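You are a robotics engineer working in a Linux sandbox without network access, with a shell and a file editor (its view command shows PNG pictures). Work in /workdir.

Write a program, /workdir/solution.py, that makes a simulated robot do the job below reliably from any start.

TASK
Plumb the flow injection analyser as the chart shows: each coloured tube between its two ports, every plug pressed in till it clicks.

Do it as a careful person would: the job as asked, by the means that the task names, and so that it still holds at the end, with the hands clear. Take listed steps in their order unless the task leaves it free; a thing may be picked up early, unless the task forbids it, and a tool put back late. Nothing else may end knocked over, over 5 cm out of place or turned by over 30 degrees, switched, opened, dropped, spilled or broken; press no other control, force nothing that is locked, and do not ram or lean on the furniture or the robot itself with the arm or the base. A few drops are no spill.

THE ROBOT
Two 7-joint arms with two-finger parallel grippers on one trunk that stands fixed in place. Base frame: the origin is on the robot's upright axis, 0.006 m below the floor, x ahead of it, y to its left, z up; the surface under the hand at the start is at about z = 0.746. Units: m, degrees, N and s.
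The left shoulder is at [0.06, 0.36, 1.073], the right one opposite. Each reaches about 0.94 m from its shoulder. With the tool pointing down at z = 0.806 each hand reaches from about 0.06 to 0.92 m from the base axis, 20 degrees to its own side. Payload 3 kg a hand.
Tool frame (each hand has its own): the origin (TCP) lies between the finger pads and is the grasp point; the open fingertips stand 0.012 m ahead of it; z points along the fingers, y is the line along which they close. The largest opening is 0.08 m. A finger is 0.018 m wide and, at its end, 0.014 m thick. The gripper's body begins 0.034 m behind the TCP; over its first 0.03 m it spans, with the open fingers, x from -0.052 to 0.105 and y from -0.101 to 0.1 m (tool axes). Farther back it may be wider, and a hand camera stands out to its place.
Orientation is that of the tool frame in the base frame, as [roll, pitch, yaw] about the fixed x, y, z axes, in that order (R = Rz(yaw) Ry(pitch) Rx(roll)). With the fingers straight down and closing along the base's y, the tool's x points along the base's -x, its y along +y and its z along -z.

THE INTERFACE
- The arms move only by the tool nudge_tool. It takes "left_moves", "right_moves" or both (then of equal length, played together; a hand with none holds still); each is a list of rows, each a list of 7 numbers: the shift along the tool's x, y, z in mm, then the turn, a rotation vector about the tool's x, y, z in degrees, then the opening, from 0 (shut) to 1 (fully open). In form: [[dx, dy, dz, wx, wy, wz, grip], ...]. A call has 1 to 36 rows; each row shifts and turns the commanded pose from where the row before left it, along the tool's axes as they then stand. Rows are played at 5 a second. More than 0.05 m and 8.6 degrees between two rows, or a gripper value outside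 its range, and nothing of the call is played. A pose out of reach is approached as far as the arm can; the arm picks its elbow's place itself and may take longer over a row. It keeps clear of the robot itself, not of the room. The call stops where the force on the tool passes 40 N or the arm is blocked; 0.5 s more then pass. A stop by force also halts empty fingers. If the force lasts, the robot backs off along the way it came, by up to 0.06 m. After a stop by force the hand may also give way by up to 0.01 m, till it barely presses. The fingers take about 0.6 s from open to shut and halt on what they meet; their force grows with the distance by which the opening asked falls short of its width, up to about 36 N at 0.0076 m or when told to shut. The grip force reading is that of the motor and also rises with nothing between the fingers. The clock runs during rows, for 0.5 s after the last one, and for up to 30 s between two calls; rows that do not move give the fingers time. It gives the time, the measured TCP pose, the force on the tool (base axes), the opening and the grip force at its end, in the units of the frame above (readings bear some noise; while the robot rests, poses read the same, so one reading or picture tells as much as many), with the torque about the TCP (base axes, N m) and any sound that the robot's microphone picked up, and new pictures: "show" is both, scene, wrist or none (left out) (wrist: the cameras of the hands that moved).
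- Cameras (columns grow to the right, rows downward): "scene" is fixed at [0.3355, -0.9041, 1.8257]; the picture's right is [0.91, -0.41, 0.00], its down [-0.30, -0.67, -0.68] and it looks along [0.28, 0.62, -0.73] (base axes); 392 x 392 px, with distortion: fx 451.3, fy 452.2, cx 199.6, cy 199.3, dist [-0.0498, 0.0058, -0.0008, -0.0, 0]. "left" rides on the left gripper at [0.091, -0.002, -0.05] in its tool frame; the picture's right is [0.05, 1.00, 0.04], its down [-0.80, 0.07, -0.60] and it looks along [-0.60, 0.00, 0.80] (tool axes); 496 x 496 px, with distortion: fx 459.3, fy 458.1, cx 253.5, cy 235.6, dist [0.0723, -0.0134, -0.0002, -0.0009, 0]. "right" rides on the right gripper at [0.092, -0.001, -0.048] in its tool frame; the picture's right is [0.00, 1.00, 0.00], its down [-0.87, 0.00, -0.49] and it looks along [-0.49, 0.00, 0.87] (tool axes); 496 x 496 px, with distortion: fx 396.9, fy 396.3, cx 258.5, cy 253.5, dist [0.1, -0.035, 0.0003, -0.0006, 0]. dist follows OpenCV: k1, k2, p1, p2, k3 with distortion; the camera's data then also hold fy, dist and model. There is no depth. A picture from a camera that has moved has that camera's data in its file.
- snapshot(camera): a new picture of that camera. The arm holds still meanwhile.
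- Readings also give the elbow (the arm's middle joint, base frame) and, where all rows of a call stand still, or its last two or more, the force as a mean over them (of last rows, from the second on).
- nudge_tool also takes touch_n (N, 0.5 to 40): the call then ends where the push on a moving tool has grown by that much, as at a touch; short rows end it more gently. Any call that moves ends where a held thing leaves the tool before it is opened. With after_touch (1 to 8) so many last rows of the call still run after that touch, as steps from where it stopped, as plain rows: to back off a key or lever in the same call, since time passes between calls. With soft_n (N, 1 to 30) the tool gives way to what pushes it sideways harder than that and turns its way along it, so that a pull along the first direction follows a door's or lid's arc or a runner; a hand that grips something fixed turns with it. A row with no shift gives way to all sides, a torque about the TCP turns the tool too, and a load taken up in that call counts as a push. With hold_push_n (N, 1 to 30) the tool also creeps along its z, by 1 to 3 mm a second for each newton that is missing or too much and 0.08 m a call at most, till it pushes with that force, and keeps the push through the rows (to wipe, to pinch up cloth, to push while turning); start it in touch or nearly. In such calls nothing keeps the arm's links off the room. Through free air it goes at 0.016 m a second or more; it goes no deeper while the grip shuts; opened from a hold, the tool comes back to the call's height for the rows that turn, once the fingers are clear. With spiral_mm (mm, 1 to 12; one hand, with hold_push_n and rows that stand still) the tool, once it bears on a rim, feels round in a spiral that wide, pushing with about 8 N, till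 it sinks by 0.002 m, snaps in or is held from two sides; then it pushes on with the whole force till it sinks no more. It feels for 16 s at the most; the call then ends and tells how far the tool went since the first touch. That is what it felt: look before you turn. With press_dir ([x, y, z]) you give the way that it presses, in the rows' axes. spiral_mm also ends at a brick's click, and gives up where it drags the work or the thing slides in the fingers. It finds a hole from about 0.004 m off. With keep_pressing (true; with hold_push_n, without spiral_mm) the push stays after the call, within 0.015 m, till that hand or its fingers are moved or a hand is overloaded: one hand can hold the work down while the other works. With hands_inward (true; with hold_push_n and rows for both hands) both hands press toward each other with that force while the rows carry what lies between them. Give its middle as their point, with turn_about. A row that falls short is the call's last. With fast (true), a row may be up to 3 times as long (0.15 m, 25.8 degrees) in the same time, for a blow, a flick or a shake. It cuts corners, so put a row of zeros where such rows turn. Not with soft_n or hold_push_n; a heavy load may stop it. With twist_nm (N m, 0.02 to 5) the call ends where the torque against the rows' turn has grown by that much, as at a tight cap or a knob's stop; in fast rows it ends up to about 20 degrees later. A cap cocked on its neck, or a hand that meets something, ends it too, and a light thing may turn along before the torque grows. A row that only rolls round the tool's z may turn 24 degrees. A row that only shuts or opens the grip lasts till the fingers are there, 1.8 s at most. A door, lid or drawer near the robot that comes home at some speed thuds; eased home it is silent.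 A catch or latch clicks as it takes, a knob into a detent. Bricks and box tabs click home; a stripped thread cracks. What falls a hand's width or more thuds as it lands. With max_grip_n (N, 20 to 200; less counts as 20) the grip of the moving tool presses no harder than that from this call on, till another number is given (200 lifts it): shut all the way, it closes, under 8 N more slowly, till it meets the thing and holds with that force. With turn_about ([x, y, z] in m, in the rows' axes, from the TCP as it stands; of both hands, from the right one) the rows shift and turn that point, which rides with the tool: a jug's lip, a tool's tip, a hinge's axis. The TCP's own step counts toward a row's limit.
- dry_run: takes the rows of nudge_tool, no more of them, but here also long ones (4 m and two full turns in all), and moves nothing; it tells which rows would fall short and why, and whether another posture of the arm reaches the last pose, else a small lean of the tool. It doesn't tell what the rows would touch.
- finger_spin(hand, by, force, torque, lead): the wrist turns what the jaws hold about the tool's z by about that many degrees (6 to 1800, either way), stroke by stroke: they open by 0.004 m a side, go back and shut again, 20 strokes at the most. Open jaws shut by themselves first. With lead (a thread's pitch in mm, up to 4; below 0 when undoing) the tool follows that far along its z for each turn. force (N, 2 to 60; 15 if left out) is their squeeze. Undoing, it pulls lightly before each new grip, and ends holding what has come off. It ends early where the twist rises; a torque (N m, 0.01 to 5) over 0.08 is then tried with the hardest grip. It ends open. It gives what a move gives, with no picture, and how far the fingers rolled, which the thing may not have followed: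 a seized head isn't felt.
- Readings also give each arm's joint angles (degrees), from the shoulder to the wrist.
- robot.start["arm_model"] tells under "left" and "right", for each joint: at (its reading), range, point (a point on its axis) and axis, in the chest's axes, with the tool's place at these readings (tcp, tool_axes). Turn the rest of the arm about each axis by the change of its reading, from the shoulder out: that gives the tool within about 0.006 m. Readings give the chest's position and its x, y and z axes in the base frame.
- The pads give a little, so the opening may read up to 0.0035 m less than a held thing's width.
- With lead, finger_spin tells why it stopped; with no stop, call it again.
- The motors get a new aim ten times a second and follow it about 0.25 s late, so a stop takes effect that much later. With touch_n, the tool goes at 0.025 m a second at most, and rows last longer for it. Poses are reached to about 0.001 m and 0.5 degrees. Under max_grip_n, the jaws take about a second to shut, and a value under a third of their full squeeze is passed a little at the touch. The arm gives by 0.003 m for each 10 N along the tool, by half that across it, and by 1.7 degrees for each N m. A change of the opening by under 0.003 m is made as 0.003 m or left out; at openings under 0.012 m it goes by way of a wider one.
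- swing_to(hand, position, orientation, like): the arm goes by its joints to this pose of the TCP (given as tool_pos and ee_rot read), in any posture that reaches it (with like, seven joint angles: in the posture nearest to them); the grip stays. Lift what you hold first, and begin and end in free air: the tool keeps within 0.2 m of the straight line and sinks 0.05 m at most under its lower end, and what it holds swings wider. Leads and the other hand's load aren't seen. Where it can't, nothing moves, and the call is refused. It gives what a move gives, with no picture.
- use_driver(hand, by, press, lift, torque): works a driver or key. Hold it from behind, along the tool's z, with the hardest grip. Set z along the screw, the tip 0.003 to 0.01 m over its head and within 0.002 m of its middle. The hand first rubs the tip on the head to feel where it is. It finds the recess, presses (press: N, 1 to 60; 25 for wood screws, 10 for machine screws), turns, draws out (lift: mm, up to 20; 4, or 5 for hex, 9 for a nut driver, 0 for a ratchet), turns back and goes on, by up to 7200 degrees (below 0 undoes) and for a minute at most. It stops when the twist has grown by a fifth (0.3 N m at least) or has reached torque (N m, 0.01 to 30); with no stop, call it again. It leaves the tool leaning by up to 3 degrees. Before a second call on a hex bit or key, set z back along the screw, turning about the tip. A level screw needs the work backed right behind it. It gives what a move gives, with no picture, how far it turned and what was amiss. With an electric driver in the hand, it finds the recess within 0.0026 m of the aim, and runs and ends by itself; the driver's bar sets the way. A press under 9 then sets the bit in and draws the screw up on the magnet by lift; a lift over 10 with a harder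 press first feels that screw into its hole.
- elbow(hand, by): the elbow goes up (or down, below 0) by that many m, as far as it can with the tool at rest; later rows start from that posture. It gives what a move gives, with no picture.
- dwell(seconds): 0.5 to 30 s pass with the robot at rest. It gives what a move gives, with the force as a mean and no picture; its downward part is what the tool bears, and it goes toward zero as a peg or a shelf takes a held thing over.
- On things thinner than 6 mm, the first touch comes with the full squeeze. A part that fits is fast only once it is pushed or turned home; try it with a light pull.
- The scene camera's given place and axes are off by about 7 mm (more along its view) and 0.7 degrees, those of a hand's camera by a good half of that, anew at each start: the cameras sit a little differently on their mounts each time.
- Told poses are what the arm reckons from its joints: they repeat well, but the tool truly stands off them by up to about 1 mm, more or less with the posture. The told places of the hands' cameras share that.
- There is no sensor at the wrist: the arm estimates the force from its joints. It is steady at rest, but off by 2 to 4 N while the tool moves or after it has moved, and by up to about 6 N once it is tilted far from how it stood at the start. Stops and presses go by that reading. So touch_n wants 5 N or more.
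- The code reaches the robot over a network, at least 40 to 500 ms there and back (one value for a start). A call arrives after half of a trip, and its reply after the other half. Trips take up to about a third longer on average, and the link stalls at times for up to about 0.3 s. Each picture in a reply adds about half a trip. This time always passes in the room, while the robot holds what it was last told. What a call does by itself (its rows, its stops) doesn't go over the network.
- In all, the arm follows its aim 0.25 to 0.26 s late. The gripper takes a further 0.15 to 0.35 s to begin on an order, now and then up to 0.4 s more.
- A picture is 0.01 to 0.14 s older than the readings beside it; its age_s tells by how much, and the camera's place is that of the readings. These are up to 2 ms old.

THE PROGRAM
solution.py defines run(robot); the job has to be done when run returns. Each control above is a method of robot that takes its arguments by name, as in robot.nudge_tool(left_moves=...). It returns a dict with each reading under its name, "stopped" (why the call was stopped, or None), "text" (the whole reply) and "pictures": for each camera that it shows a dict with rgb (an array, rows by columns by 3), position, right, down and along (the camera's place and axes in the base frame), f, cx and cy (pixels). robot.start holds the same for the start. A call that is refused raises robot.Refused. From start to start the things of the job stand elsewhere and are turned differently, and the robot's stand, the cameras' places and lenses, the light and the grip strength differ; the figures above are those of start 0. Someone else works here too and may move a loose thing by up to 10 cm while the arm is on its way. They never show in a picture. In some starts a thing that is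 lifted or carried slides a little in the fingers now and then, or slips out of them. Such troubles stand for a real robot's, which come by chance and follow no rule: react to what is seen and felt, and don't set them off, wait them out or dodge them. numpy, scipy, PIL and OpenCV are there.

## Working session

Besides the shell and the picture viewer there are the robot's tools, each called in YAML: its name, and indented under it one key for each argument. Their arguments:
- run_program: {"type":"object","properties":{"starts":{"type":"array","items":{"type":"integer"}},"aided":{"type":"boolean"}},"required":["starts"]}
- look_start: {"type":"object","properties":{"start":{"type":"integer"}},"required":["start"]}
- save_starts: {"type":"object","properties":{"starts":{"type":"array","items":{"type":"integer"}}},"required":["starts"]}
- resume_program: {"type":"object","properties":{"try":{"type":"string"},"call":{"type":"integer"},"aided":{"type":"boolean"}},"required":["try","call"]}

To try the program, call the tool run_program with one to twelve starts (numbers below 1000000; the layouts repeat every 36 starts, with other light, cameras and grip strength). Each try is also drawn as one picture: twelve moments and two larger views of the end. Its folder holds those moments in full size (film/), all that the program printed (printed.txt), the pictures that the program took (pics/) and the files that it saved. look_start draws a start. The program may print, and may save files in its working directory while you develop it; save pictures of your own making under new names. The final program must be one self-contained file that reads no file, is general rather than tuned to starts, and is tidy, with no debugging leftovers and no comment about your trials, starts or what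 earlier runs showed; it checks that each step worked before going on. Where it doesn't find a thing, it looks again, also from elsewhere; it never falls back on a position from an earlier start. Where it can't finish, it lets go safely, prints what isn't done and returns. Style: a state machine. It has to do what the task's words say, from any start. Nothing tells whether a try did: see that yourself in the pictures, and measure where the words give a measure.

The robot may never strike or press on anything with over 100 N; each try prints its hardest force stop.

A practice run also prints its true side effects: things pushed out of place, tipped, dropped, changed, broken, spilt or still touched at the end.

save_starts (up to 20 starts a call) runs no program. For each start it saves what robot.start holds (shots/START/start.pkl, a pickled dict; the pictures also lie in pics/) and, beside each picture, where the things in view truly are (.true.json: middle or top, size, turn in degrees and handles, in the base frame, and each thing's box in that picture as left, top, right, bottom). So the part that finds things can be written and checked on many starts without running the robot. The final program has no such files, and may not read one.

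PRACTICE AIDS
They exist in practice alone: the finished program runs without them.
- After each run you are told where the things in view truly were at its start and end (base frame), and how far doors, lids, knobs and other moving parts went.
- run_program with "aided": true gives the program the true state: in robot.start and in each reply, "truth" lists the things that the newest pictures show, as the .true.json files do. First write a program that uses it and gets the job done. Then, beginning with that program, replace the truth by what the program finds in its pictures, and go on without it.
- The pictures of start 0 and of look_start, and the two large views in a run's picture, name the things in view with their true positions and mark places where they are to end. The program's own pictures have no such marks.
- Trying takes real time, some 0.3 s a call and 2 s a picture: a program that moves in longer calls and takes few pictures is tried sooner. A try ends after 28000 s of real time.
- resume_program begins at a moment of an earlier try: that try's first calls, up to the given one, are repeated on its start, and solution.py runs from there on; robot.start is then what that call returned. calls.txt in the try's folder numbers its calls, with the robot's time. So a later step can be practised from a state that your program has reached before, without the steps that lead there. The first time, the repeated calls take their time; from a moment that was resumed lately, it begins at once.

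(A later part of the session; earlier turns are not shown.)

```bash
cd /workdir && ls && wc -l src/*.py && cat build.py && cat src/a_base.py src/b_panel.py
```

```text
build.py
ed.py
mont.py
off.py
old
pd.py
pics
pr.py
runs
see.py
shots
solution.py
src
start0
t_b.py
t_b2.py
t_comp.py
t_dims.py
t_gap.py
t_kin.py
t_lying.py
t_null.py
t_panel.py
t_plan.py
t_sh.py
t_v.py
tab.py
tl.py
v
vl.py
why.py
x1.py
  168 src/a_base.py
  123 src/b_panel.py
   88 src/c_colour.py
  210 src/d_plug.py
   71 src/e_kin.py
   88 src/f_body.py
  183 src/g_rig.py
  105 src/h_plan.py
  584 src/i_job.py
   90 src/z_debug.py
 1710 total
# usage: build.py [final] [resume RUN CALL] [extra.py ...]
import sys,glob,base64,zlib
a=sys.argv[1:]
s=''.join(open(f).read() for f in sorted(glob.glob('src/[a-y]_*.py')))
if 'final' not in a:
    s+=open('src/z_debug.py').read()
    if 'resume' in a:
        i=a.index('resume');n=int(a[i+2])
        s+=f"RESUME = ({n}, {base64.b64encode(zlib.compress(open(f'{a[i+1]}/s{n:04d}.pkl','rb').read()))!r})\n"
    for f in a:
        if f.endswith('.py'): s+=open(f).read()
        elif '=' in f: s+=f+'\n'
compile(s,'solution.py','exec'); open('solution.py','w').write(s); print(len(s.splitlines()),'lines')
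"""Plumbs the flow injection analyser as its chart shows.

The plugs lie flat and the ports face up, so the two hands work together. The
helper takes a plug by its front and offers it; the fitter takes it from behind,
in line with its fingers, and presses it home. A state machine (class Job) picks
each step from what the hands hold and from what is seated, so that a slip or a
miss only leads back to an earlier state.

Lengths are in metres and angles in degrees.
"""
import contextlib
import functools
import itertools
from collections import namedtuple

import cv2
import numpy as np
from scipy import ndimage
from scipy.optimize import least_squares, linear_sum_assignment
from scipy.spatial import cKDTree
from scipy.spatial.distance import cdist
from scipy.spatial.transform import Rotation

# ---------------------------------------------------------------- geometry

EX, EY, UP = np.eye(3)
HANDS = ("left", "right")
SIDE = {"left": 1.0, "right": -1.0}
OTHER = {"left": "right", "right": "left"}


def unit(v):
    v = np.asarray(v, float)
    return v / np.maximum(np.linalg.norm(v, axis=-1, keepdims=True), 1e-12)


def norm(v):
    return np.linalg.norm(v, axis=-1)


def turn(axis, degrees):
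    return Rotation.from_rotvec(unit(axis) * np.radians(degrees)).as_matrix()


def heading(degrees):
    return np.array([np.cos(np.radians(degrees)), np.sin(np.radians(degrees)), 0.0])


def bearing(v):
    return float(np.degrees(np.arctan2(v[1], v[0])))


def wrap(degrees):
    return (degrees + 180.0) % 360.0 - 180.0


def angle_between(a, b):
    return float(np.degrees(np.arccos(np.clip(unit(a) @ unit(b), -1.0, 1.0))))


def frame(z, x):
    """Axes with this z, and with x as near to the given one as can be."""
    z = unit(z)
    x = unit(x - z * (x @ z))
    return np.column_stack([x, np.cross(z, x), z])


def fingers_down(yaw, tilt=0.0):
    """Tool axes whose camera faces along `yaw`; `tilt` swings the fingers that way."""
    return turn(UP, yaw) @ np.diag([-1.0, 1.0, -1.0]) @ turn(EY, -tilt)


class Pose(namedtuple("Pose", "p R")):
    """A place p with axes R (as columns)."""

    def out(self, points):
        return np.asarray(points) @ self.R.T + self.p

    def into(self, points):
        return (np.asarray(points) - self.p) @ self.R

    def shifted(self, by):
        return Pose(self.p + by, self.R)

    def backed(self, by):
        return Pose(self.p - self.R[:, 2] * by, self.R)

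    def at_height(self, z):
        return Pose(np.array([self.p[0], self.p[1], z]), self.R)

    def turned(self, axis, degrees):
        """Turned about one of its own axes."""
        return Pose(self.p, self.R @ turn(axis, degrees))

    def then(self, local):
        return Pose(self.out(local.p), self.R @ local.R)

    def inverse(self):
        return Pose(-self.p @ self.R, self.R.T)

    def step_to(self, other):
        """The shift in mm and the turn that lead to the other pose, in this one's axes."""
        spin = Rotation.from_matrix(self.R.T @ other.R).as_rotvec(degrees=True)
        return np.concatenate([1000 * self.into(other.p), spin])


# ---------------------------------------------------------------- cameras


class View:
    """A picture with its camera model; `fix` corrects the camera's mount; `bodies` are the arms then."""

    def __init__(self, picture, hand, fix, bodies=()):
        self.rgb = np.ascontiguousarray(picture["rgb"])
        self.hand, self.bodies = hand, bodies
        self.focal = np.array([picture["f"], picture.get("fy", picture["f"])], float)
        self.middle = np.array([picture["cx"], picture["cy"]], float)
        self.dist = np.array(picture.get("dist", np.zeros(5)), float)
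        axes = np.column_stack([picture["right"], picture["down"], picture["along"]])
        self.told = Pose(np.array(picture["position"], float), Rotation.from_matrix(axes).as_matrix())
        self.correct(fix)

    def correct(self, fix):
        self.eye = Pose(self.told.out(fix[:3]), self.told.R @ Rotation.from_rotvec(fix[3:]).as_matrix())

    def project(self, points):
        local = self.eye.into(points)
        depth = np.maximum(local[..., 2], 1e-4)
        x, y = local[..., 0] / depth, local[..., 1] / depth
        k1, k2, p1, p2 = self.dist[:4]
        r2 = np.minimum(x * x + y * y, 1.5)
        gain = 1.0 + k1 * r2 + k2 * r2 * r2
        xc, yc = np.clip(x, -1.0, 1.0), np.clip(y, -1.0, 1.0)
        u = x * gain + 2 * p1 * xc * yc + p2 * (r2 + 2 * xc * xc)
        v = y * gain + p1 * (r2 + 2 * yc * yc) + 2 * p2 * xc * yc
        return np.stack([u, v], -1) * self.focal + self.middle

    def shows(self, points, margin=2.0):
        uv = self.project(points)
        size = np.array(self.rgb.shape[1::-1])
        return np.all((uv > margin) & (uv < size - 1 - margin), -1)

    def rays(self, pixels):
        flat = ((np.asarray(pixels, float) - self.middle) / self.focal).reshape(-1, 1, 2)
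        flat = cv2.undistortPoints(flat, np.eye(3), self.dist).reshape(-1, 2)
        return unit(np.column_stack([flat, np.ones(len(flat))]) @ self.eye.R.T)

    def onto(self, pixels, z):
        """Where these pixels' rays meet the level plane at height z."""
        rays = self.rays(pixels)
        return self.eye.p + rays * ((z - self.eye.p[2]) / np.minimum(rays[:, 2:], -1e-3))

    def sample(self, points, image=None):
        """The image's values at a 2-D array of points in space."""
        uv = np.clip(self.project(points), -10, 2000).astype(np.float32)
        image = self.rgb.astype(np.float32) if image is None else image
        return cv2.remap(image, uv[..., 0], uv[..., 1], cv2.INTER_LINEAR, borderMode=cv2.BORDER_REPLICATE)


def level_grid(x_range, y_range, z, step):
    x, y = np.meshgrid(np.arange(*x_range, step), np.arange(*y_range, step), indexing="ij")
    return np.stack([x, y, np.full_like(x, z)], -1)


def peaks(score, floor, size):
    return np.argwhere((score == ndimage.maximum_filter(score, size)) & (score > floor))


# ---------------------------------------------------------------- the analyser

# Ports as (column, row): PUMP is column 0, and row 0 is at the back.
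PORTS = [(c, r) for c in range(5) for r in range(3) if (c, r) != (3, 2)]
PORT_PITCH = np.array([0.05, 0.07])
RING_RADIUS, BORE_RADIUS = 0.0082, 0.0023
TABLE_GUESS = 0.74
PANEL_HALF, PANEL_HEIGHT = np.array([0.085, 0.18]), 0.046


class Panel:
    """The analyser's top. Its frame sits on the middle port, x to the back, y to PUMP."""

    def __init__(self, values):
        self.values = np.array(values, float)
        self.yaw = float(values[3])
        self.pose = Pose(self.values[:3], turn(UP, self.yaw))
        self.pitch = self.values[4:6]
        self.scale = float(self.pitch[1] / PORT_PITCH[1])
        self.z = float(values[2])
        self.table = self.z - PANEL_HEIGHT * self.scale

    def port(self, port):
        return self.pose.out([(1 - port[1]) * self.pitch[0], (2 - port[0]) * self.pitch[1], 0.0])

    def covers(self, points):
        return np.all(np.abs(self.pose.into(points)[..., :2]) < PANEL_HALF * self.scale, axis=-1)


def ring_match(view, grid, step):
    """How much each point of a level grid looks like the middle of a port."""
    half = int(round(0.0112 / step))
    radius = np.hypot(*np.mgrid[-half:half + 1, -half:half + 1]) * step
    ring = 0.25 * np.tanh((radius - RING_RADIUS) / 0.0009) + 0.2 * np.tanh((radius - BORE_RADIUS) / 0.0009)
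    grey = np.pad(view.sample(grid).mean(-1), half, mode="edge")
    return cv2.matchTemplate(grey, ring.astype(np.float32), cv2.TM_CCOEFF_NORMED)


def fit_pattern(marks, pitch, slack):
    """Lays the pattern of ports over these marks in a level plane; None if it doesn't fit."""
    if len(marks) < len(PORTS) - 1:
        return None
    tree = cKDTree(marks)
    cells = np.array([[1 - r, 2 - c, 0] for c, r in PORTS]) * [*pitch, 0]
    best, best_score = None, len(PORTS) - 2.0
    for a, b in itertools.permutations(marks, 2):
        yaw = wrap(bearing(b - a) - 90.0)
        scale = norm(b - a) / (3 * pitch[1])
        if not 0.8 < scale < 1.12 or abs(yaw) > 80:
            continue
        turned = cells @ turn(UP, yaw).T * scale
        origins = a - turned
        scores = np.clip(1 - (tree.query(origins[:, None] + turned)[0] / slack) ** 2, 0, 1).sum(1)
        if scores.max() > best_score:
            best, best_score = Panel([*origins[scores.argmax()], yaw, *pitch * scale]), scores.max()
    return best


def find_panel(views, z):
    """The analyser's top, from the rings that show at about this height; or None."""
    grid = level_grid((0.35, 0.95), (-0.45, 0.5), z, 0.001)
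    rings = []
    for view in views:
        score = ring_match(view, grid, 0.001) * view.shows(grid, 8)
        rings += [grid[i, j] for i, j in peaks(score, 0.68, 15)]
    return fit_pattern(rings, PORT_PITCH, 0.012)


def sight_port(view, place, reach=0.012, floor=0.75):
    """The middle of the ring that shows near this place, or None."""
    step = 0.0004
    if not view.shows(place + 0.011 * np.array([EX, -EX, EY, -EY])).all():
        return None
    span = (-reach - 0.012, reach + 0.012)
    grid = place + level_grid(span, span, 0.0, step)
    score = ring_match(view, grid, step)
    i, j = np.unravel_index(np.argmax(score * (norm(grid - place) < reach)), score.shape)
    if score[i, j] < floor or score[i, j] < score[i - 1:i + 2, j - 1:j + 2].max(initial=2.0 * (i * j == 0)):
        return None
    shift = [(a - c) / (2 * min(a - 2 * b + c, -1e-9)) for a, b, c in (score[i - 1:i + 2, j], score[i, j - 1:j + 2])]
    return grid[i, j] + step * np.array([*shift, 0.0])


def anchor(view, panel, ports):
    """Shifts a view so that those of these ports that it shows lie where they belong."""
    seen = [(panel.port(port), sight_port(view, panel.port(port), 0.004, 0.85)) for port in ports]
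    shifts = [place - sighted for place, sighted in seen if sighted is not None]
    if shifts:
        view.eye = view.eye.shifted(shifts[0])
    return shifts[0] if shifts else None


def calibrate(views, panel):
    """Solves for the panel and both cameras' mounts together from all sighted ports.

    Gives the panel, the mounts' corrections and the mean miss in pixels.
    """
    sightings = []
    for view in views:
        seen = {port: sight_port(view, panel.port(port), 0.018) for port in PORTS}
        seen = {port: view.project(place) for port, place in seen.items() if place is not None}
        if seen:
            sightings.append((view, list(seen), np.array(list(seen.values()))))
    spread = np.tile([0.003, 0.003, 0.008, 0.006, 0.006, 0.006], 2)

    def unpack(x):
        return Panel(x[:6]), dict(zip(HANDS, (x[6:18] * spread).reshape(2, 6)))

    def misses(x):
        guess, fixes = unpack(x)
        out = []
        for (view, ports, pixels), slack in zip(sightings, x[18:].reshape(-1, 3)):
            view.correct(fixes[view.hand])
            places = np.array([guess.port(port) for port in ports]) + slack * 0.0003
            out.append((view.project(places) - pixels).ravel())
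        return np.concatenate(out)

    start = np.concatenate([panel.values, np.zeros(12 + 3 * len(sightings))])
    x = least_squares(lambda x: np.concatenate([misses(x) / 0.15, x[6:]]), start,
                      loss="soft_l1", f_scale=2.5, x_scale="jac", max_nfev=40).x
    return (*unpack(x), float(np.abs(misses(x)).mean()))
```

```bash
cd /workdir && cat src/c_colour.py src/d_plug.py
```

```text
# ---------------------------------------------------------------- colours and the chart

# Hue, how far the hue may stray, and saturation, under white light.
TINTS = {
    "red": (1, 12, 0.7),
    "orange": (21, 12, 0.78),
    "yellow": (45, 13, 0.8),
    "green": (139, 40, 0.6),
    "blue": (228, 20, 0.68),
    "purple": (263, 22, 0.58),
}
COLOURS = (*TINTS, "black")


def chroma(rgb):
    """Colour without brightness, as a complex number: mixes of two colours lie on a line."""
    return rgb @ np.exp(2j * np.pi * np.arange(3) / 3) / (rgb.sum(-1) + 0.03)


class Palette:
    """How one camera shows the tubes' colours; learnt from the panel and the table."""

    def __init__(self, views, panel):
        top = panel.pose.out(level_grid((-0.07, 0.07), (-0.15, 0.15), 0.0, 0.003))
        table = level_grid((0.3, 0.85), (-0.55, 0.55), panel.table, 0.01)
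        white, ground = (np.concatenate([view.sample(grid)[view.shows(grid)] for view in views])
                         for grid in (top, table))
        self.white = np.percentile(white, 60, axis=0)
        self.ground = chroma(np.median(ground[ground.mean(1) < 0.75 * self.white.mean()], 0) / self.white)

    def likeness(self, rgb, colour, level):
        """0 to 1 for each pixel; black is judged against the brightness `level`."""
        rgb = np.asarray(rgb, np.float32)
        away = chroma(rgb / self.white) - self.ground
        if colour == "black":
            dark = np.clip((0.95 - rgb.mean(-1) / level) / 0.35, 0, 1)
            return (dark * np.clip((0.16 - np.abs(away)) / 0.05, 0, 1)).astype(np.float32)
        hue, stray, saturation = TINTS[colour]
        pure = cv2.cvtColor(np.float32([[[hue, saturation, 0.7]]]), cv2.COLOR_HSV2RGB)[0, 0]
        share = away / (chroma(pure) - self.ground)
        same_hue = 1 / (1 + (np.degrees(np.angle(share)) / stray) ** 6)
        return (np.clip((np.abs(share) - 0.15) / 0.5, 0, 1) * same_hue).astype(np.float32)


CHART_PITCH = np.array([0.066, 0.08])
CHART_HALF = np.array([0.16, 0.217, 0.004])
CHART_SLOPE, CHART_MIDDLE = 60.0, 0.137


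def chart_pose(middle, yaw):
    """The chart's frame: like the panel's, but raised by the chart's slope."""
    return Pose(np.array(middle, float), turn(UP, yaw) @ turn(EY, -CHART_SLOPE))


def read_chart(view, palette, panel):
    """Gives each colour's two ports and the chart's pose and half size; None if this view won't do."""
    step = 0.002
    plane = chart_pose([0.97, 0.0, panel.table + CHART_MIDDLE], 0.0)
    grid = level_grid((-0.2, 0.2), (-0.45, 0.45), 0.0, step)
    shade = view.sample(plane.out(grid)).min(-1)
    disc = np.tanh((np.hypot(*np.mgrid[-9:10, -9:10]) * step - 0.0115) / step).astype(np.float32)
    score = cv2.matchTemplate(np.pad(shade, 9, mode="edge"), disc, cv2.TM_CCOEFF_NORMED)
    dots = np.array([grid[i, j] for i, j in peaks(score * view.shows(plane.out(grid), 5), 0.6, 15)])
    pattern = fit_pattern(dots, CHART_PITCH, 0.03)
    if pattern is None:
        return None
    miss, index = cKDTree(dots).query([pattern.port(port) for port in PORTS])
    dots = plane.out(dots[index])
    around = level_grid((-0.003, 0.004), (-0.003, 0.004), 0.0, 0.003).reshape(-1, 3) @ plane.R.T
    inks = view.sample(dots[:, None] + around).mean(1) / palette.white
    hue, saturation, value = cv2.cvtColor(np.float32([inks]), cv2.COLOR_RGB2HSV)[0].T
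    unlike = [np.abs(wrap(hue - tint[0])) + 90 * (saturation * value < 0.15) for tint in TINTS.values()]
    unlike = np.repeat([*unlike, 200 * saturation * value], 2, axis=0)
    slots, chosen = linear_sum_assignment(unlike)
    if miss.max() > 0.025 or unlike[slots, chosen].max() > 25:
        return None
    links = {colour: (PORTS[chosen[2 * i]], PORTS[chosen[2 * i + 1]]) for i, colour in enumerate(COLOURS)}
    pattern = Panel([0, 0, 0, 0, *CHART_PITCH])
    printed = np.array([pattern.port(port) for port in PORTS])

    def standing(x):
        return chart_pose([x[0], x[1], panel.table + CHART_MIDDLE * x[3]], x[2])

    x = least_squares(lambda x: (view.project(standing(x).out(printed * x[3])) - view.project(dots)).ravel(),
                      [*plane.p[:2], 0.0, 1.0]).x
    return links, standing(x), CHART_HALF * x[3]


# ---------------------------------------------------------------- plugs

# A plug's frame sits in the middle of its body, with z toward the tip.
BODY_RADIUS, BODY_HALF = 0.00675, 0.011
TIP_RADIUS, TIP_LENGTH = 0.0021, 0.009

Fit = namedtuple("Fit", "plug score scores")
SURE = 0.42  # the score from which a fit is believed
LYING = (0.0005, 0.0015, 0.0015, 3, 8)
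WORK_AREA = np.array([(0.2, -0.75), (0.97, 0.75)])


def outline_marks():
    """Marks on a plug's outline: place along it, radius, angle round it, and which end (0: a side)."""
    tip = BODY_HALF + TIP_LENGTH
    marks = [(t, BODY_RADIUS, a, 0) for t in np.linspace(-0.85, 0.85, 8) * BODY_HALF for a in (0, 180)]
    marks += [(end * (BODY_HALF - 0.0001), BODY_RADIUS - 0.0002, a, end)
              for end in (-1, 1) for a in (20, 36, 50, 63, 117, 130, 144, 160)]
    marks += [(tip - t, TIP_RADIUS, a, 0) for t in (0.0015, 0.003, 0.006) for a in (0, 180)]
    marks += [(tip - 0.0002, TIP_RADIUS - 0.0004, a, 1) for a in (35, 70, 90, 110, 145)]
    return np.array(marks).T


MARKS = outline_marks()
ON_TIP = MARKS[1] <= TIP_RADIUS


class Witness:
    """Judges by one view how well a plug of one colour fits at given poses."""

    def __init__(self, view, palette, colour, scale):
        self.view, self.scale, self.black = view, scale, colour == "black"
        self.rgb = rgb = cv2.GaussianBlur(view.rgb.astype(np.float32), (0, 0), 0.7)
        like = palette.likeness(rgb, colour, np.median(rgb))
        self.image = np.dstack([like, np.log(rgb + 12.0)])

    def outline(self, middles, axes):
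        """For each pose, the marks' places and their outward directions across the line of sight."""
        along, radius, angle, end = MARKS[:, :, None]
        axes = axes[:, None]
        cores = middles[:, None] + axes * along * self.scale
        sight = unit(cores - self.view.eye.p)
        facing = (sight * axes).sum(-1, keepdims=True)
        side, away, ahead = unit(np.cross(axes, sight)), unit(sight - facing * axes), unit(axes - facing * sight)
        cos, sin = np.cos(np.radians(angle)), np.sin(np.radians(angle)) * end
        places = cores + radius * self.scale * (cos * side - sin * np.sign(facing) * away)
        return places, unit(cos * (np.abs(facing) + 0.05) * side + sin * ahead)

    def weights(self, middle, axis):
        """Which marks can be judged: those in the picture and not behind a hand."""
        places, outward = (part[0] for part in self.outline(middle[None], axis[None]))
        eye = self.view.eye.p
        seen = self.view.shows(places, 3.0)
        for body in self.view.bodies:
            seen &= ~body.hides(eye, places - 0.001 * outward)
            if self.black:
                seen &= ON_TIP | ~body.hides(eye, eye + 1.5 * (places + 0.001 * outward - eye), PADS)
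        return seen.astype(float)

    def judge(self, middles, axes, blur):
        """For each pose and mark, how much the picture changes across the outline as it should."""
        places, outward = self.outline(middles, axes)
        blur = max(blur, 1.3 * norm(middles[0] - self.view.eye.p) / self.view.focal[0])
        step = outward * np.where(ON_TIP, min(blur, 0.0016), blur)[:, None]
        inner, outer = (self.view.sample(places + way * step, self.image) for way in (-1, 1))
        change = outer[..., 1:] - inner[..., 1:]
        contrast = change.mean(-1)
        body = inner[..., 0] - outer[..., 0]
        tip = (1 - inner[..., 0]) * np.maximum(np.tanh(np.abs(contrast) / 0.35), outer[..., 0])
        if self.black:
            edge = np.maximum(contrast, -0.5 * contrast) + 2 * norm(change - contrast[..., None])
            body = np.tanh(edge / 0.35) * (0.3 + 0.7 * inner[..., 0])
            light = inner[..., 1:].mean(-1)
            paler = np.clip((light - light[:, ~ON_TIP].mean(1, keepdims=True) - 0.15) / 0.45, 0, 1)
            tip = paler * np.tanh(np.abs(contrast) / 0.25) * 1.3 - 0.3
        return np.where(ON_TIP, tip, body)

    def pixels(self, plug):
        return self.view.project(self.outline(plug.p[None], plug.R[None, :, 2])[0][0])

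    def edges(self, plug, reach):
        """For each mark, the picture's edge within `reach` pixels: its place, its normal and its weight."""
        places, outward = (part[0] for part in self.outline(plug.p[None], plug.R[None, :, 2]))
        pixels = self.view.project(places)
        normals = unit(self.view.project(places + 0.0005 * outward) - pixels)
        offsets = np.arange(-60, 61) / 10
        lines = np.clip(pixels[:, None] + offsets[:, None] * normals[:, None], -10, 2000).astype(np.float32)
        profiles = cv2.remap(self.rgb, lines[..., 0], lines[..., 1], cv2.INTER_CUBIC, borderMode=cv2.BORDER_REPLICATE)
        slopes = norm(ndimage.gaussian_filter1d(profiles, 3, axis=1, order=1)) * 10
        crests = slopes * (slopes == ndimage.maximum_filter1d(slopes, 9, axis=1))
        crests = crests / (crests + 8) * np.exp(-(offsets / reach) ** 2)
        weights = crests.max(1) * self.weights(plug.p, plug.R[:, 2])
        return pixels + offsets[crests.argmax(1), None] * normals, normals, weights


def fit_plug(witnesses, guess, spread, seeds=1):
    """The plug's pose that suits the views best, searched round a guess.

    `spread` tells how unsure the guess is: along its x, y and z, and in its lean toward x and y.
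    Where the views disagree a little, as the arms do, the first one is trusted.
    """
    rng = np.random.default_rng(0)
    spread = np.array([*spread[:3], *np.radians(spread[3:]), 0.0007])
    grain = np.array([1, 1, 1, 1 / BODY_HALF, 1 / BODY_HALF, 1]) / spread
    sights = [guess.p - witness.view.eye.p for witness in witnesses]
    slacks = unit(np.cross(sights[0], sights))

    def poses(u):
        by = np.atleast_2d(u) * spread
        return guess.out(by[:, :3]), unit(np.column_stack([by[:, 3:5], np.ones(len(by))])) @ guess.R.T, by[:, 5:]

    def judge(u, about, blur):
        (middle,), (axis,), _ = poses(about)
        middles, axes, loose = poses(u)
        weights = [witness.weights(middle, axis) for witness in witnesses]
        sums = np.array([witness.judge(middles + loose * slack, axes, blur) @ weight
                         for witness, slack, weight in zip(witnesses, slacks, weights)])
        counts = np.sum(weights, axis=1)
        doubt = (0.004 * u * u + np.maximum(np.abs(u) - 3.5, 0) ** 2).sum(-1)
        return sums.sum(0) / max(counts.sum(), 15.0) - doubt, sums / np.maximum(counts, 10.0)[:, None]

    def refine(mean):
        cover = np.diag(np.minimum(0.003 * grain, 1.0) ** 2)
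        for blur in np.geomspace(0.003, 0.0001, 16):
            u = rng.multivariate_normal(mean, cover, 160)
            best = u[np.argsort(judge(u, mean, blur)[0])[-20:]]
            cover = 0.3 * cover + 0.8 * (best - mean).T @ (best - mean) / len(best)
            mean = best.mean(0)
        (score,), scores = judge(mean, mean, 0.0008)
        (middle,), (axis,), _ = poses(mean)
        return Fit(Pose(middle, frame(axis, guess.R[:, 0])), float(score), scores[:, 0])

    starts = [np.zeros(6)]
    if seeds > 1:
        u = rng.normal(size=(1500 * seeds, 6)) * [1, 1, 1, 0.6, 0.6, 0]
        u = u[np.argsort(-judge(u, starts[0], 0.004)[0])]
        while len(starts) < seeds and len(u):
            starts.append(u[0])
            u = u[norm((u - u[0]) / grain) > 0.01]
    return max(map(refine, starts), key=lambda fit: fit.score)


def sharpen(witnesses, plug, slack):
    """Sets a roughly fitted plug on the pictures' edges; the later views may be off by about `slack`."""
    def posed(x):
        return Pose(plug.out(0.002 * x[:3]), frame(plug.R @ [0.1 * x[3], 0.1 * x[4], 1.0], plug.R[:, 0]))

    def misses(x):
        out = [x]
        for later, witness, (pixels, normals, weights) in zip(range(len(edges)), witnesses, edges):
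            seen = witness.pixels(posed(x).shifted(slack * x[5:8] * bool(later)))
            out.append((((seen - pixels) * normals).sum(1) + 0.2 * x[8 + later]) * weights / 0.4)
        return np.concatenate(out)

    x = np.zeros(8 + len(witnesses))
    for reach in (4.0, 2.5, 1.5):
        edges = [witness.edges(posed(x), reach) for witness in witnesses]
        x = least_squares(misses, x, loss="cauchy", f_scale=reach / 1.5, max_nfev=20).x
    return posed(x)


def find_lying(witness, panel, screens):
    """The plugs of the witness's colour that lie on the table or on the panel, the surest first."""
    view, scale = witness.view, witness.scale
    size = BODY_RADIUS * view.focal[0] / (view.eye.p[2] - panel.table)
    like = witness.image[..., 0]
    blobs = cv2.GaussianBlur(like, (0, 0), 0.7 * size) - cv2.GaussianBlur(like, (0, 0), 2.2 * size)
    spots = peaks(blobs, 0.18, int(2 * size) | 1)
    if not len(spots):
        return []
    low, high = (view.onto(spots[:, ::-1], z + BODY_RADIUS * scale) for z in (panel.table, panel.z))
    places = np.where(panel.covers(high)[:, None], high, low)
    usable = np.all((places[:, :2] > WORK_AREA[0]) & (places[:, :2] < WORK_AREA[1]), axis=1)
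    for body in (*view.bodies, *screens):
        usable &= ~body.hides(view.eye.p, places)
    shifts = level_grid((-0.008, 0.009), (-0.008, 0.009), 0.0, 0.002).reshape(-1, 3)
    shifts, axes = map(np.array, zip(*itertools.product(shifts, map(heading, range(0, 360, 12)))))
    guesses = []
    for place in places[usable]:
        scores = witness.judge(place + shifts, axes, 0.002).mean(1)
        guesses.append((scores.max(), place + shifts[scores.argmax()], axes[scores.argmax()]))
    found = []
    for _, place, axis in sorted(guesses, key=lambda guess: -guess[0])[:5]:
        fit = max((fit_plug([witness], Pose(place, frame(way * axis, UP)), LYING) for way in (1, -1)),
                  key=lambda fit: fit.score + 0.005 * len(trace_tube(witness, fit.plug, 0.05)))
        tube = len(trace_tube(witness, fit.plug, 0.1))
        if fit.score > SURE and tube > 1 and all(norm(fit.plug.p - known.plug.p) > 0.01 for known in found):
            found.append(fit._replace(score=fit.score + 0.015 * tube))
    return sorted(found, key=lambda fit: -fit.score)[:2]


def trace_tube(witness, plug, length):
    """Poses along the lying tube from this plug on, 5 mm apart, as far as it shows."""
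    place, way = plug.backed(BODY_HALF + 0.006).p, bearing(-plug.R[:, 2])
    lowest = plug.p[2] - BODY_RADIUS + 0.0018
    ahead = np.array([0.003, 0.006, 0.009, 0.012])[:, None]
    poses = []
    while 0.005 * len(poses) < length:
        ways = way + np.arange(-36, 37, 3)
        lines = place + ahead * np.array([heading(way) for way in ways])[:, None]
        seen = witness.view.sample(lines, witness.image)[..., 0].mean(1)
        seen -= seen.min()
        if seen.max() < 0.1 or not witness.view.shows(lines).all():
            break
        way = np.average(ways, weights=seen ** 4)
        place = place + 0.005 * heading(way) - UP * min(0.0007, place[2] - lowest)
        poses.append(Pose(place, frame(-heading(way), UP)))
    return poses
```

```bash
cd /workdir && cat src/e_kin.py src/f_body.py src/g_rig.py
```

```text
# ---------------------------------------------------------------- arms


class Chain:
    """One arm's kinematics, to foresee which poses it reaches and how it stands there."""

    def __init__(self, model, chest, side):
        self.side = side
        self.home = np.radians(model["at"])
        self.low, self.high = np.radians(model["range"]).T
        self.points = chest.out(model["point"])
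        self.axes = unit(np.array(model["axis"]) @ chest.R.T)
        self.cross = np.array([np.cross(np.eye(3), axis) for axis in self.axes])
        self.tool = Pose(chest.out(model["tcp"]), frame(*np.array(model["tool_axes"])[::-2] @ chest.R.T))

    def forward(self, joints):
        """The tool's pose, and a point and the direction of each joint's axis."""
        by = (joints - self.home)[:, None, None]
        turns = np.eye(3) + np.sin(by) * self.cross + (1 - np.cos(by)) * self.cross @ self.cross
        R, shift = np.eye(3), np.zeros(3)
        points, axes = np.empty((7, 3)), np.empty((7, 3))
        for i in range(7):
            points[i], axes[i] = R @ self.points[i] + shift, R @ self.axes[i]
            R = R @ turns[i]
            shift = points[i] - R @ self.points[i]
        return Pose(R @ self.tool.p + shift, R @ self.tool.R), points, axes

    def solve(self, pose, joints):
        """Joints for this pose, starting from the given ones; None if it is out of reach."""
        for done in range(20):
            tool, points, axes = self.forward(joints)
            spin = pose.R @ tool.R.T
            miss = np.concatenate([pose.p - tool.p, 0.15 * (spin - spin.T)[[2, 0, 1], [1, 2, 0]]])
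            if done and norm(miss) < 0.001:
                return joints if np.trace(spin) > 2 else None
            J = np.vstack([np.cross(axes, tool.p - points).T, 0.3 * axes.T])
            inverse = J.T @ np.linalg.inv(J @ J.T + 1e-4 * np.eye(6))
            drift = 0.5 * (np.clip(joints, self.low + 0.15, self.high - 0.15) - joints)
            drift[2] += 0.3 * (np.radians(8) - joints[2])
            step = inverse @ miss + (drift - inverse @ J @ drift) * (done < 1)
            joints = np.clip(joints + step / max(1.0, np.abs(step).max() / 0.4), self.low, self.high)
        return None

    def reach(self, pose):
        """The joints with which the arm gets from its first posture to this pose, or None."""
        joints = self.home
        for part in (0.25, 0.5, 0.7, 0.9, 1.0):
            if joints is not None:
                joints = self.solve(self.between(self.tool, pose, part), joints)
        return joints

    def ease(self, joints):
        """Degrees left to the nearest limit; a stretched or swung elbow and a straight wrist count too."""
        room = np.degrees(np.minimum(joints - self.low, self.high - joints)).min()
        swing, elbow, wrist = np.degrees(joints[[2, 3, 5]])
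        return float(min(room, 60.0 - abs(swing), elbow - 36.0, max(wrist, 0.0) + 6.0))

    def yaw(self, pose):
        """The yaw that is left once the tool is swung upright, within the wrist's range."""
        z = pose.R[:, 2]
        upright = turn(np.cross(z, -UP), angle_between(z, -UP)) @ pose.R
        middle = bearing(pose.backed(0.15).p - self.points[0]) - self.side * 45.0
        return middle + wrap(bearing(-upright[:, 0]) - middle)

    def between(self, a, b, part):
        """A pose on the way from a to b; the wrist goes round the way that it can."""
        z = unit(a.R[:, 2] + (b.R[:, 2] - a.R[:, 2]) * part)
        yaw = self.yaw(a) * (1 - part) + self.yaw(b) * part
        return Pose(a.p + (b.p - a.p) * part, turn(np.cross(-UP, z), angle_between(z, -UP)) @ fingers_down(yaw))


# ---------------------------------------------------------------- solids


def box_edges(low, high, step=0.009):
    """Points along the twelve edges of a box."""
    points = []
    for axis in range(3):
        count = int((high[axis] - low[axis]) / step) + 2
        lines = [np.linspace(low[i], high[i], count if i == axis else 2) for i in range(3)]
        points += itertools.product(*lines)
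    return np.array(points)


class Body:
    """A solid made of boxes (low and high corners in its own frame) and of balls (place, radius)."""

    def __init__(self, pose, boxes=(), balls=(), edges=()):
        self.pose = pose
        self.boxes = np.array(boxes, float).reshape(-1, 2, 3)
        self.balls = np.array(balls, float).reshape(-1, 4)
        edges = pose.out(np.reshape(edges, (-1, 3)))
        self.hull = np.vstack([np.column_stack([edges, np.zeros(len(edges))]), self.balls])

    @classmethod
    def block(cls, pose, low, high):
        return cls(pose, [(low, high)], edges=box_edges(low, high, 0.015))

    def clearance(self, balls):
        """How far the nearest of these balls stays from this body."""
        gaps = cdist(balls[:, :3], self.balls[:, :3]) - self.balls[:, 3]
        local = self.pose.into(balls[:, :3])[:, None]
        beyond = np.maximum(self.boxes[:, 0] - local, local - self.boxes[:, 1])
        gaps = np.hstack([gaps, norm(np.maximum(beyond, 0)) + np.minimum(beyond.max(-1), 0)])
        return float((gaps - balls[:, 3:]).min(initial=1.0))

    def gap(self, other):
        return min(self.clearance(other.hull), other.clearance(self.hull))

    def lowest(self):
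        return float((self.hull[:, 2] - self.hull[:, 3]).min())

    def hides(self, eye, points, which=slice(None)):
        """Whether one of the boxes lies between the eye and each point."""
        eye = self.pose.into(eye)
        rays = (self.pose.into(points) - eye)[:, None, None]
        hits = (self.boxes[which] - eye) / np.where(np.abs(rays) < 1e-9, 1e-9, rays)
        enters, leaves = hits.min(2).max(-1), hits.max(2).min(-1)
        return np.any((enters < leaves) & (enters > 0.1) & (enters < 1.0), axis=1)


PADS = slice(0, 2)
FULL_OPENING, FINGERTIP = 0.08, 0.012


@functools.lru_cache(None)
def hand_shape(opening_mm, fingers=True):
    """The hand's boxes in the tool frame, and points along their edges."""
    pad = opening_mm / 2 + 0.6
    boxes = np.array([
        [(-9, pad, -9), (9, pad + 14, 12)], [(-9, -pad - 14, -9), (9, -pad, 12)],
        [(-10, pad + 4, -19), (10, pad + 21, -9)], [(-10, -pad - 21, -19), (10, -pad - 4, -9)],
        [(-10, pad + 4, -34), (10, pad + 26, -19)], [(-10, -pad - 26, -34), (10, -pad - 4, -19)],
        [(-24, -105, -100), (24, 105, -34)],  # palm
        [(-55, -19, -90), (-24, 19, -47)],  # cable box
        [(70, -23, -92), (113, 23, -45)],  # camera
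        [(20, -9, -103), (80, 9, -64)],  # its bracket
        [(-32, -100, -162), (32, 100, -113)],  # grip on the wrist
    ])[0 if fingers else 6:] / 1000
    return boxes, np.vstack([box_edges(*box) for box in boxes])


def arm_body(chain, joints, tool, opening, fingers=True):
    """The hand at this pose, with its wrist and arm as strings of balls."""
    _, at, axes = chain.forward(joints)
    aside = -axes[5]
    strings = [
        (tool.backed(0.125).p, tool.backed(0.24).p, 0.05, 5),
        (at[6], at[5], 0.064, 3),
        (at[5], at[5] + 0.075 * aside, 0.064, 3),
        (at[5] + 0.085 * aside, at[5] + 0.5 * (at[3] - at[5]) + 0.03 * aside, 0.055, 5),
        (at[5] + 0.5 * (at[3] - at[5]), at[3], 0.085, 4),
        (at[3], at[0], 0.12, 4),
    ]
    balls = [(*place, radius) for a, b, radius, count in strings for place in np.linspace(a, b, count)]
    boxes, edges = hand_shape(round(1000 * opening), fingers)
    return Body(tool, boxes, balls, edges)


# ---------------------------------------------------------------- the robot


class Setback(Exception):
    """A step did not go as planned; the state machine takes stock and goes on."""


FAST, SLOW, CREEP = 0.04, 0.008, 0.001  # metres a row
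SHUT, AJAR, WIDE = 0.0, 0.021, 0.03  # openings round a plug
TURN_A_ROW, ROWS_A_CALL = 8.2, 36


class Rig:
    """The robot's readings and moves. Every move is first checked against the room and the other arm."""

    def __init__(self, robot):
        self.robot = robot
        self.reply = start = robot.start
        chest = Pose(np.array(start["chest position"]), np.array(start["chest axes"]).T)
        self.chains = {hand: Chain(start["arm_model"][hand], chest, SIDE[hand]) for hand in HANDS}
        self.fixes = {hand: np.zeros(6) for hand in HANDS}
        self.mounts = {hand: self.pose(hand).inverse().then(View(start["pictures"][hand], hand, np.zeros(6)).eye)
                       for hand in HANDS}
        self.asked = {hand: min(self.width(hand), FULL_OPENING) for hand in HANDS}
        self.floor, self.room = TABLE_GUESS, {}
        self.clicks = 0

    def call(self, control, **arguments):
        try:
            self.reply = getattr(self.robot, control)(**arguments)
        except self.robot.Refused as refusal:
            raise Setback(f"refused: {refusal}") from refusal
        sounds = [line for line in self.reply["text"].splitlines() if line.startswith("heard")]
        self.clicks += any("snap" in line or "click" in line for line in sounds)
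        return self.reply["stopped"]

    def pose(self, hand):
        axes = Rotation.from_euler("xyz", self.reply[f"{hand}_ee_rot"], degrees=True).as_matrix()
        return Pose(np.array(self.reply[f"{hand}_tool_pos"], float), axes)

    def joints(self, hand):
        return np.radians(self.reply[f"{hand}_joint angles"])

    def width(self, hand):
        return float(self.reply[f"{hand}_width"])

    def force(self, hand):
        return np.array(self.reply[f"{hand}_ft_force"], float)

    def body(self, hand):
        return arm_body(self.chains[hand], self.joints(hand), self.pose(hand), self.width(hand))

    def look(self, hand):
        picture = self.robot.snapshot(camera=hand)["pictures"][hand]
        return View(picture, hand, self.fixes[hand], [self.body(each) for each in HANDS])

    def aimed(self, hand, target, yaw, lean, distance):
        """The tool's pose from which its camera looks at the target, leaning this far from plumb."""
        mount = self.mounts[hand]
        R = fingers_down(yaw, lean - angle_between(mount.R[:, 2], UP))
        return Pose(np.asarray(target) - R @ (mount.p + distance * mount.R[:, 2]), R)

    def play(self, steps, **options):
        """Sends each hand's steps as rows; gives why they were stopped, if they were."""
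        moves = {f"{hand}_moves": [[*map(float, step), self.asked[hand] / FULL_OPENING] for step in rows]
                 for hand, rows in steps.items()}
        for first in range(0, max(map(len, moves.values())), ROWS_A_CALL):
            part = {name: rows[first:first + ROWS_A_CALL] for name, rows in moves.items()}
            stopped = self.call("nudge_tool", **part, **options)
            if stopped:
                return stopped
        return None

    def jaws(self, hand, opening):
        self.asked[hand] = opening
        self.play({hand: [np.zeros(6)]})

    def shift(self, hand, by, pace, **options):
        """A short, straight and unchecked move, for work in contact."""
        count = max(1, int(np.ceil(norm(by) / pace)))
        pose = self.pose(hand)
        return self.play({hand: [pose.step_to(pose.shifted(by / count))] * count}, **options)

    def paths(self, legs, pace):
        """Each moving hand's pose at every row, through the goals of these legs."""
        stops = {hand: [self.pose(hand)] for leg in legs for hand in leg}
        ends = [0.0]
        for leg in legs:
            rows = 0.01
            for hand, poses in stops.items():
                poses.append(leg.get(hand, poses[-1]))
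                way = [self.chains[hand].between(*poses[-2:], part) for part in np.linspace(0, 1, 9)]
                turning = 8 * max(norm(a.step_to(b)[3:]) for a, b in zip(way, way[1:]))
                rows = max(rows, norm(way[-1].p - way[0].p) / pace, turning / TURN_A_ROW)
            ends.append(ends[-1] + rows)
        # Speeding up over four rows, one period of a hanging tube, leaves it without swing.
        speed = np.convolve(np.ones(int(np.ceil(ends[-1]))), np.ones(4 if pace > SLOW else 1))
        progress = np.interp(np.cumsum(speed) / speed.sum() * ends[-1], ends, range(len(ends)))
        leg_of = np.minimum(progress.astype(int), len(legs) - 1)
        return {hand: [poses[0]] + [self.chains[hand].between(*poses[leg:leg + 2], done - leg)
                                    for leg, done in zip(leg_of, progress)]
                for hand, poses in stops.items()}

    def gaps(self, bodies, moving):
        """The gaps between the arms, and from the moving ones to the table and each thing in the room."""
        gaps = [bodies["left"].gap(bodies["right"])] if len(bodies) == 2 else []
        for hand in moving:
            gaps.append(bodies[hand].lowest() - self.floor + 0.004)
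            gaps += [bodies[hand].gap(thing) for thing in self.room.values()]
        return np.array(gaps)

    def is_clear(self, paths, margin):
        """Whether the paths are in reach and keep this margin, or as much of it as their ends do."""
        joints = {hand: self.joints(hand) for hand in paths}
        bodies = {hand: self.body(hand) for hand in HANDS}
        gaps = []
        for poses in zip(*paths.values()):
            for hand, pose in zip(paths, poses):
                joints[hand] = self.chains[hand].solve(pose, joints[hand])
                if joints[hand] is None:
                    return False
                opening = max(self.width(hand), self.asked[hand])
                bodies[hand] = arm_body(self.chains[hand], joints[hand], pose, opening)
            gaps.append(self.gaps(bodies, paths))
        least = np.minimum(np.clip(gaps[-1], 0.0, margin), gaps[0]) - 0.0015
        return bool(np.all(np.array(gaps) >= least))

    def go(self, *routes, pace=FAST, **options):
        """Takes the first clear one of these routes; a route is a list of goals for one hand or both."""
        for legs in routes:
            paths = self.paths(legs, pace)
            if self.is_clear(paths, pace / 2):
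                break
        else:
            raise Setback("no clear way")
        steps = {hand: [a.step_to(b) for a, b in zip(path, path[1:])] for hand, path in paths.items()}
        stopped = self.play(steps, **options)
        if stopped:
            raise Setback(stopped)
        if any(norm(self.pose(hand).p - path[-1].p) > 0.015 for hand, path in paths.items()):
            raise Setback("an arm fell short")

    def move(self, hand, pose, pace=SLOW, **options):
        self.go([{hand: pose}], pace=pace, **options)

    def travel(self, goals, height=0.0):
        """Takes hands that no tube ties together to their goals, at least this high on the way."""
        def route(detour):
            ends = ({hand: self.pose(hand) for hand in goals}, goals)
            return [{hand: pose.at_height(max(pose.p[2], height)).shifted(np.multiply(detour, [1, SIDE[hand], 1]))
                     for hand, pose in poses.items()} for poses in ends] + [goals]

        detours = [(0, 0, 0), (0, 0.06, 0.03), (0, 0, 0.08), (-0.06, 0.12, 0.06), (-0.12, 0, 0.05),
                   (0.08, 0.05, 0.1), (0, 0.22, 0.1)]
        self.go(*map(route, detours))

    def strain(self, poses, opening=AJAR, fingers=True):
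        """How awkward it is to hold one hand or both at these poses; infinite if it can't be done."""
        cost, bodies = 0.0, {}
        for hand, pose in poses.items():
            chain = self.chains[hand]
            joints = chain.reach(pose)
            if joints is None or chain.ease(joints) < 5:
                return np.inf
            cost += (max(0.0, 24 - chain.ease(joints)) / 10) ** 2
            bodies[hand] = arm_body(chain, joints, pose, opening, fingers)
        gaps = self.gaps(bodies, poses)
        if gaps.min() < 0.003:
            return np.inf
        gaps[0] -= 0.008 * (len(poses) == 2)
        return cost + float(np.sum((np.maximum(0.011 - gaps, 0) / 0.008) ** 2))


def cheapest(options, strain):
    """The (cost, option) with the least sum of its own cost and its strain; (inf, None) if none works."""
    best = (np.inf, None)
    for cost, option in sorted(options, key=lambda pair: pair[0]):
        if cost >= best[0] - 0.2:
            break
        best = min(best, (cost + strain(option), option), key=lambda pair: pair[0])
    return best
```

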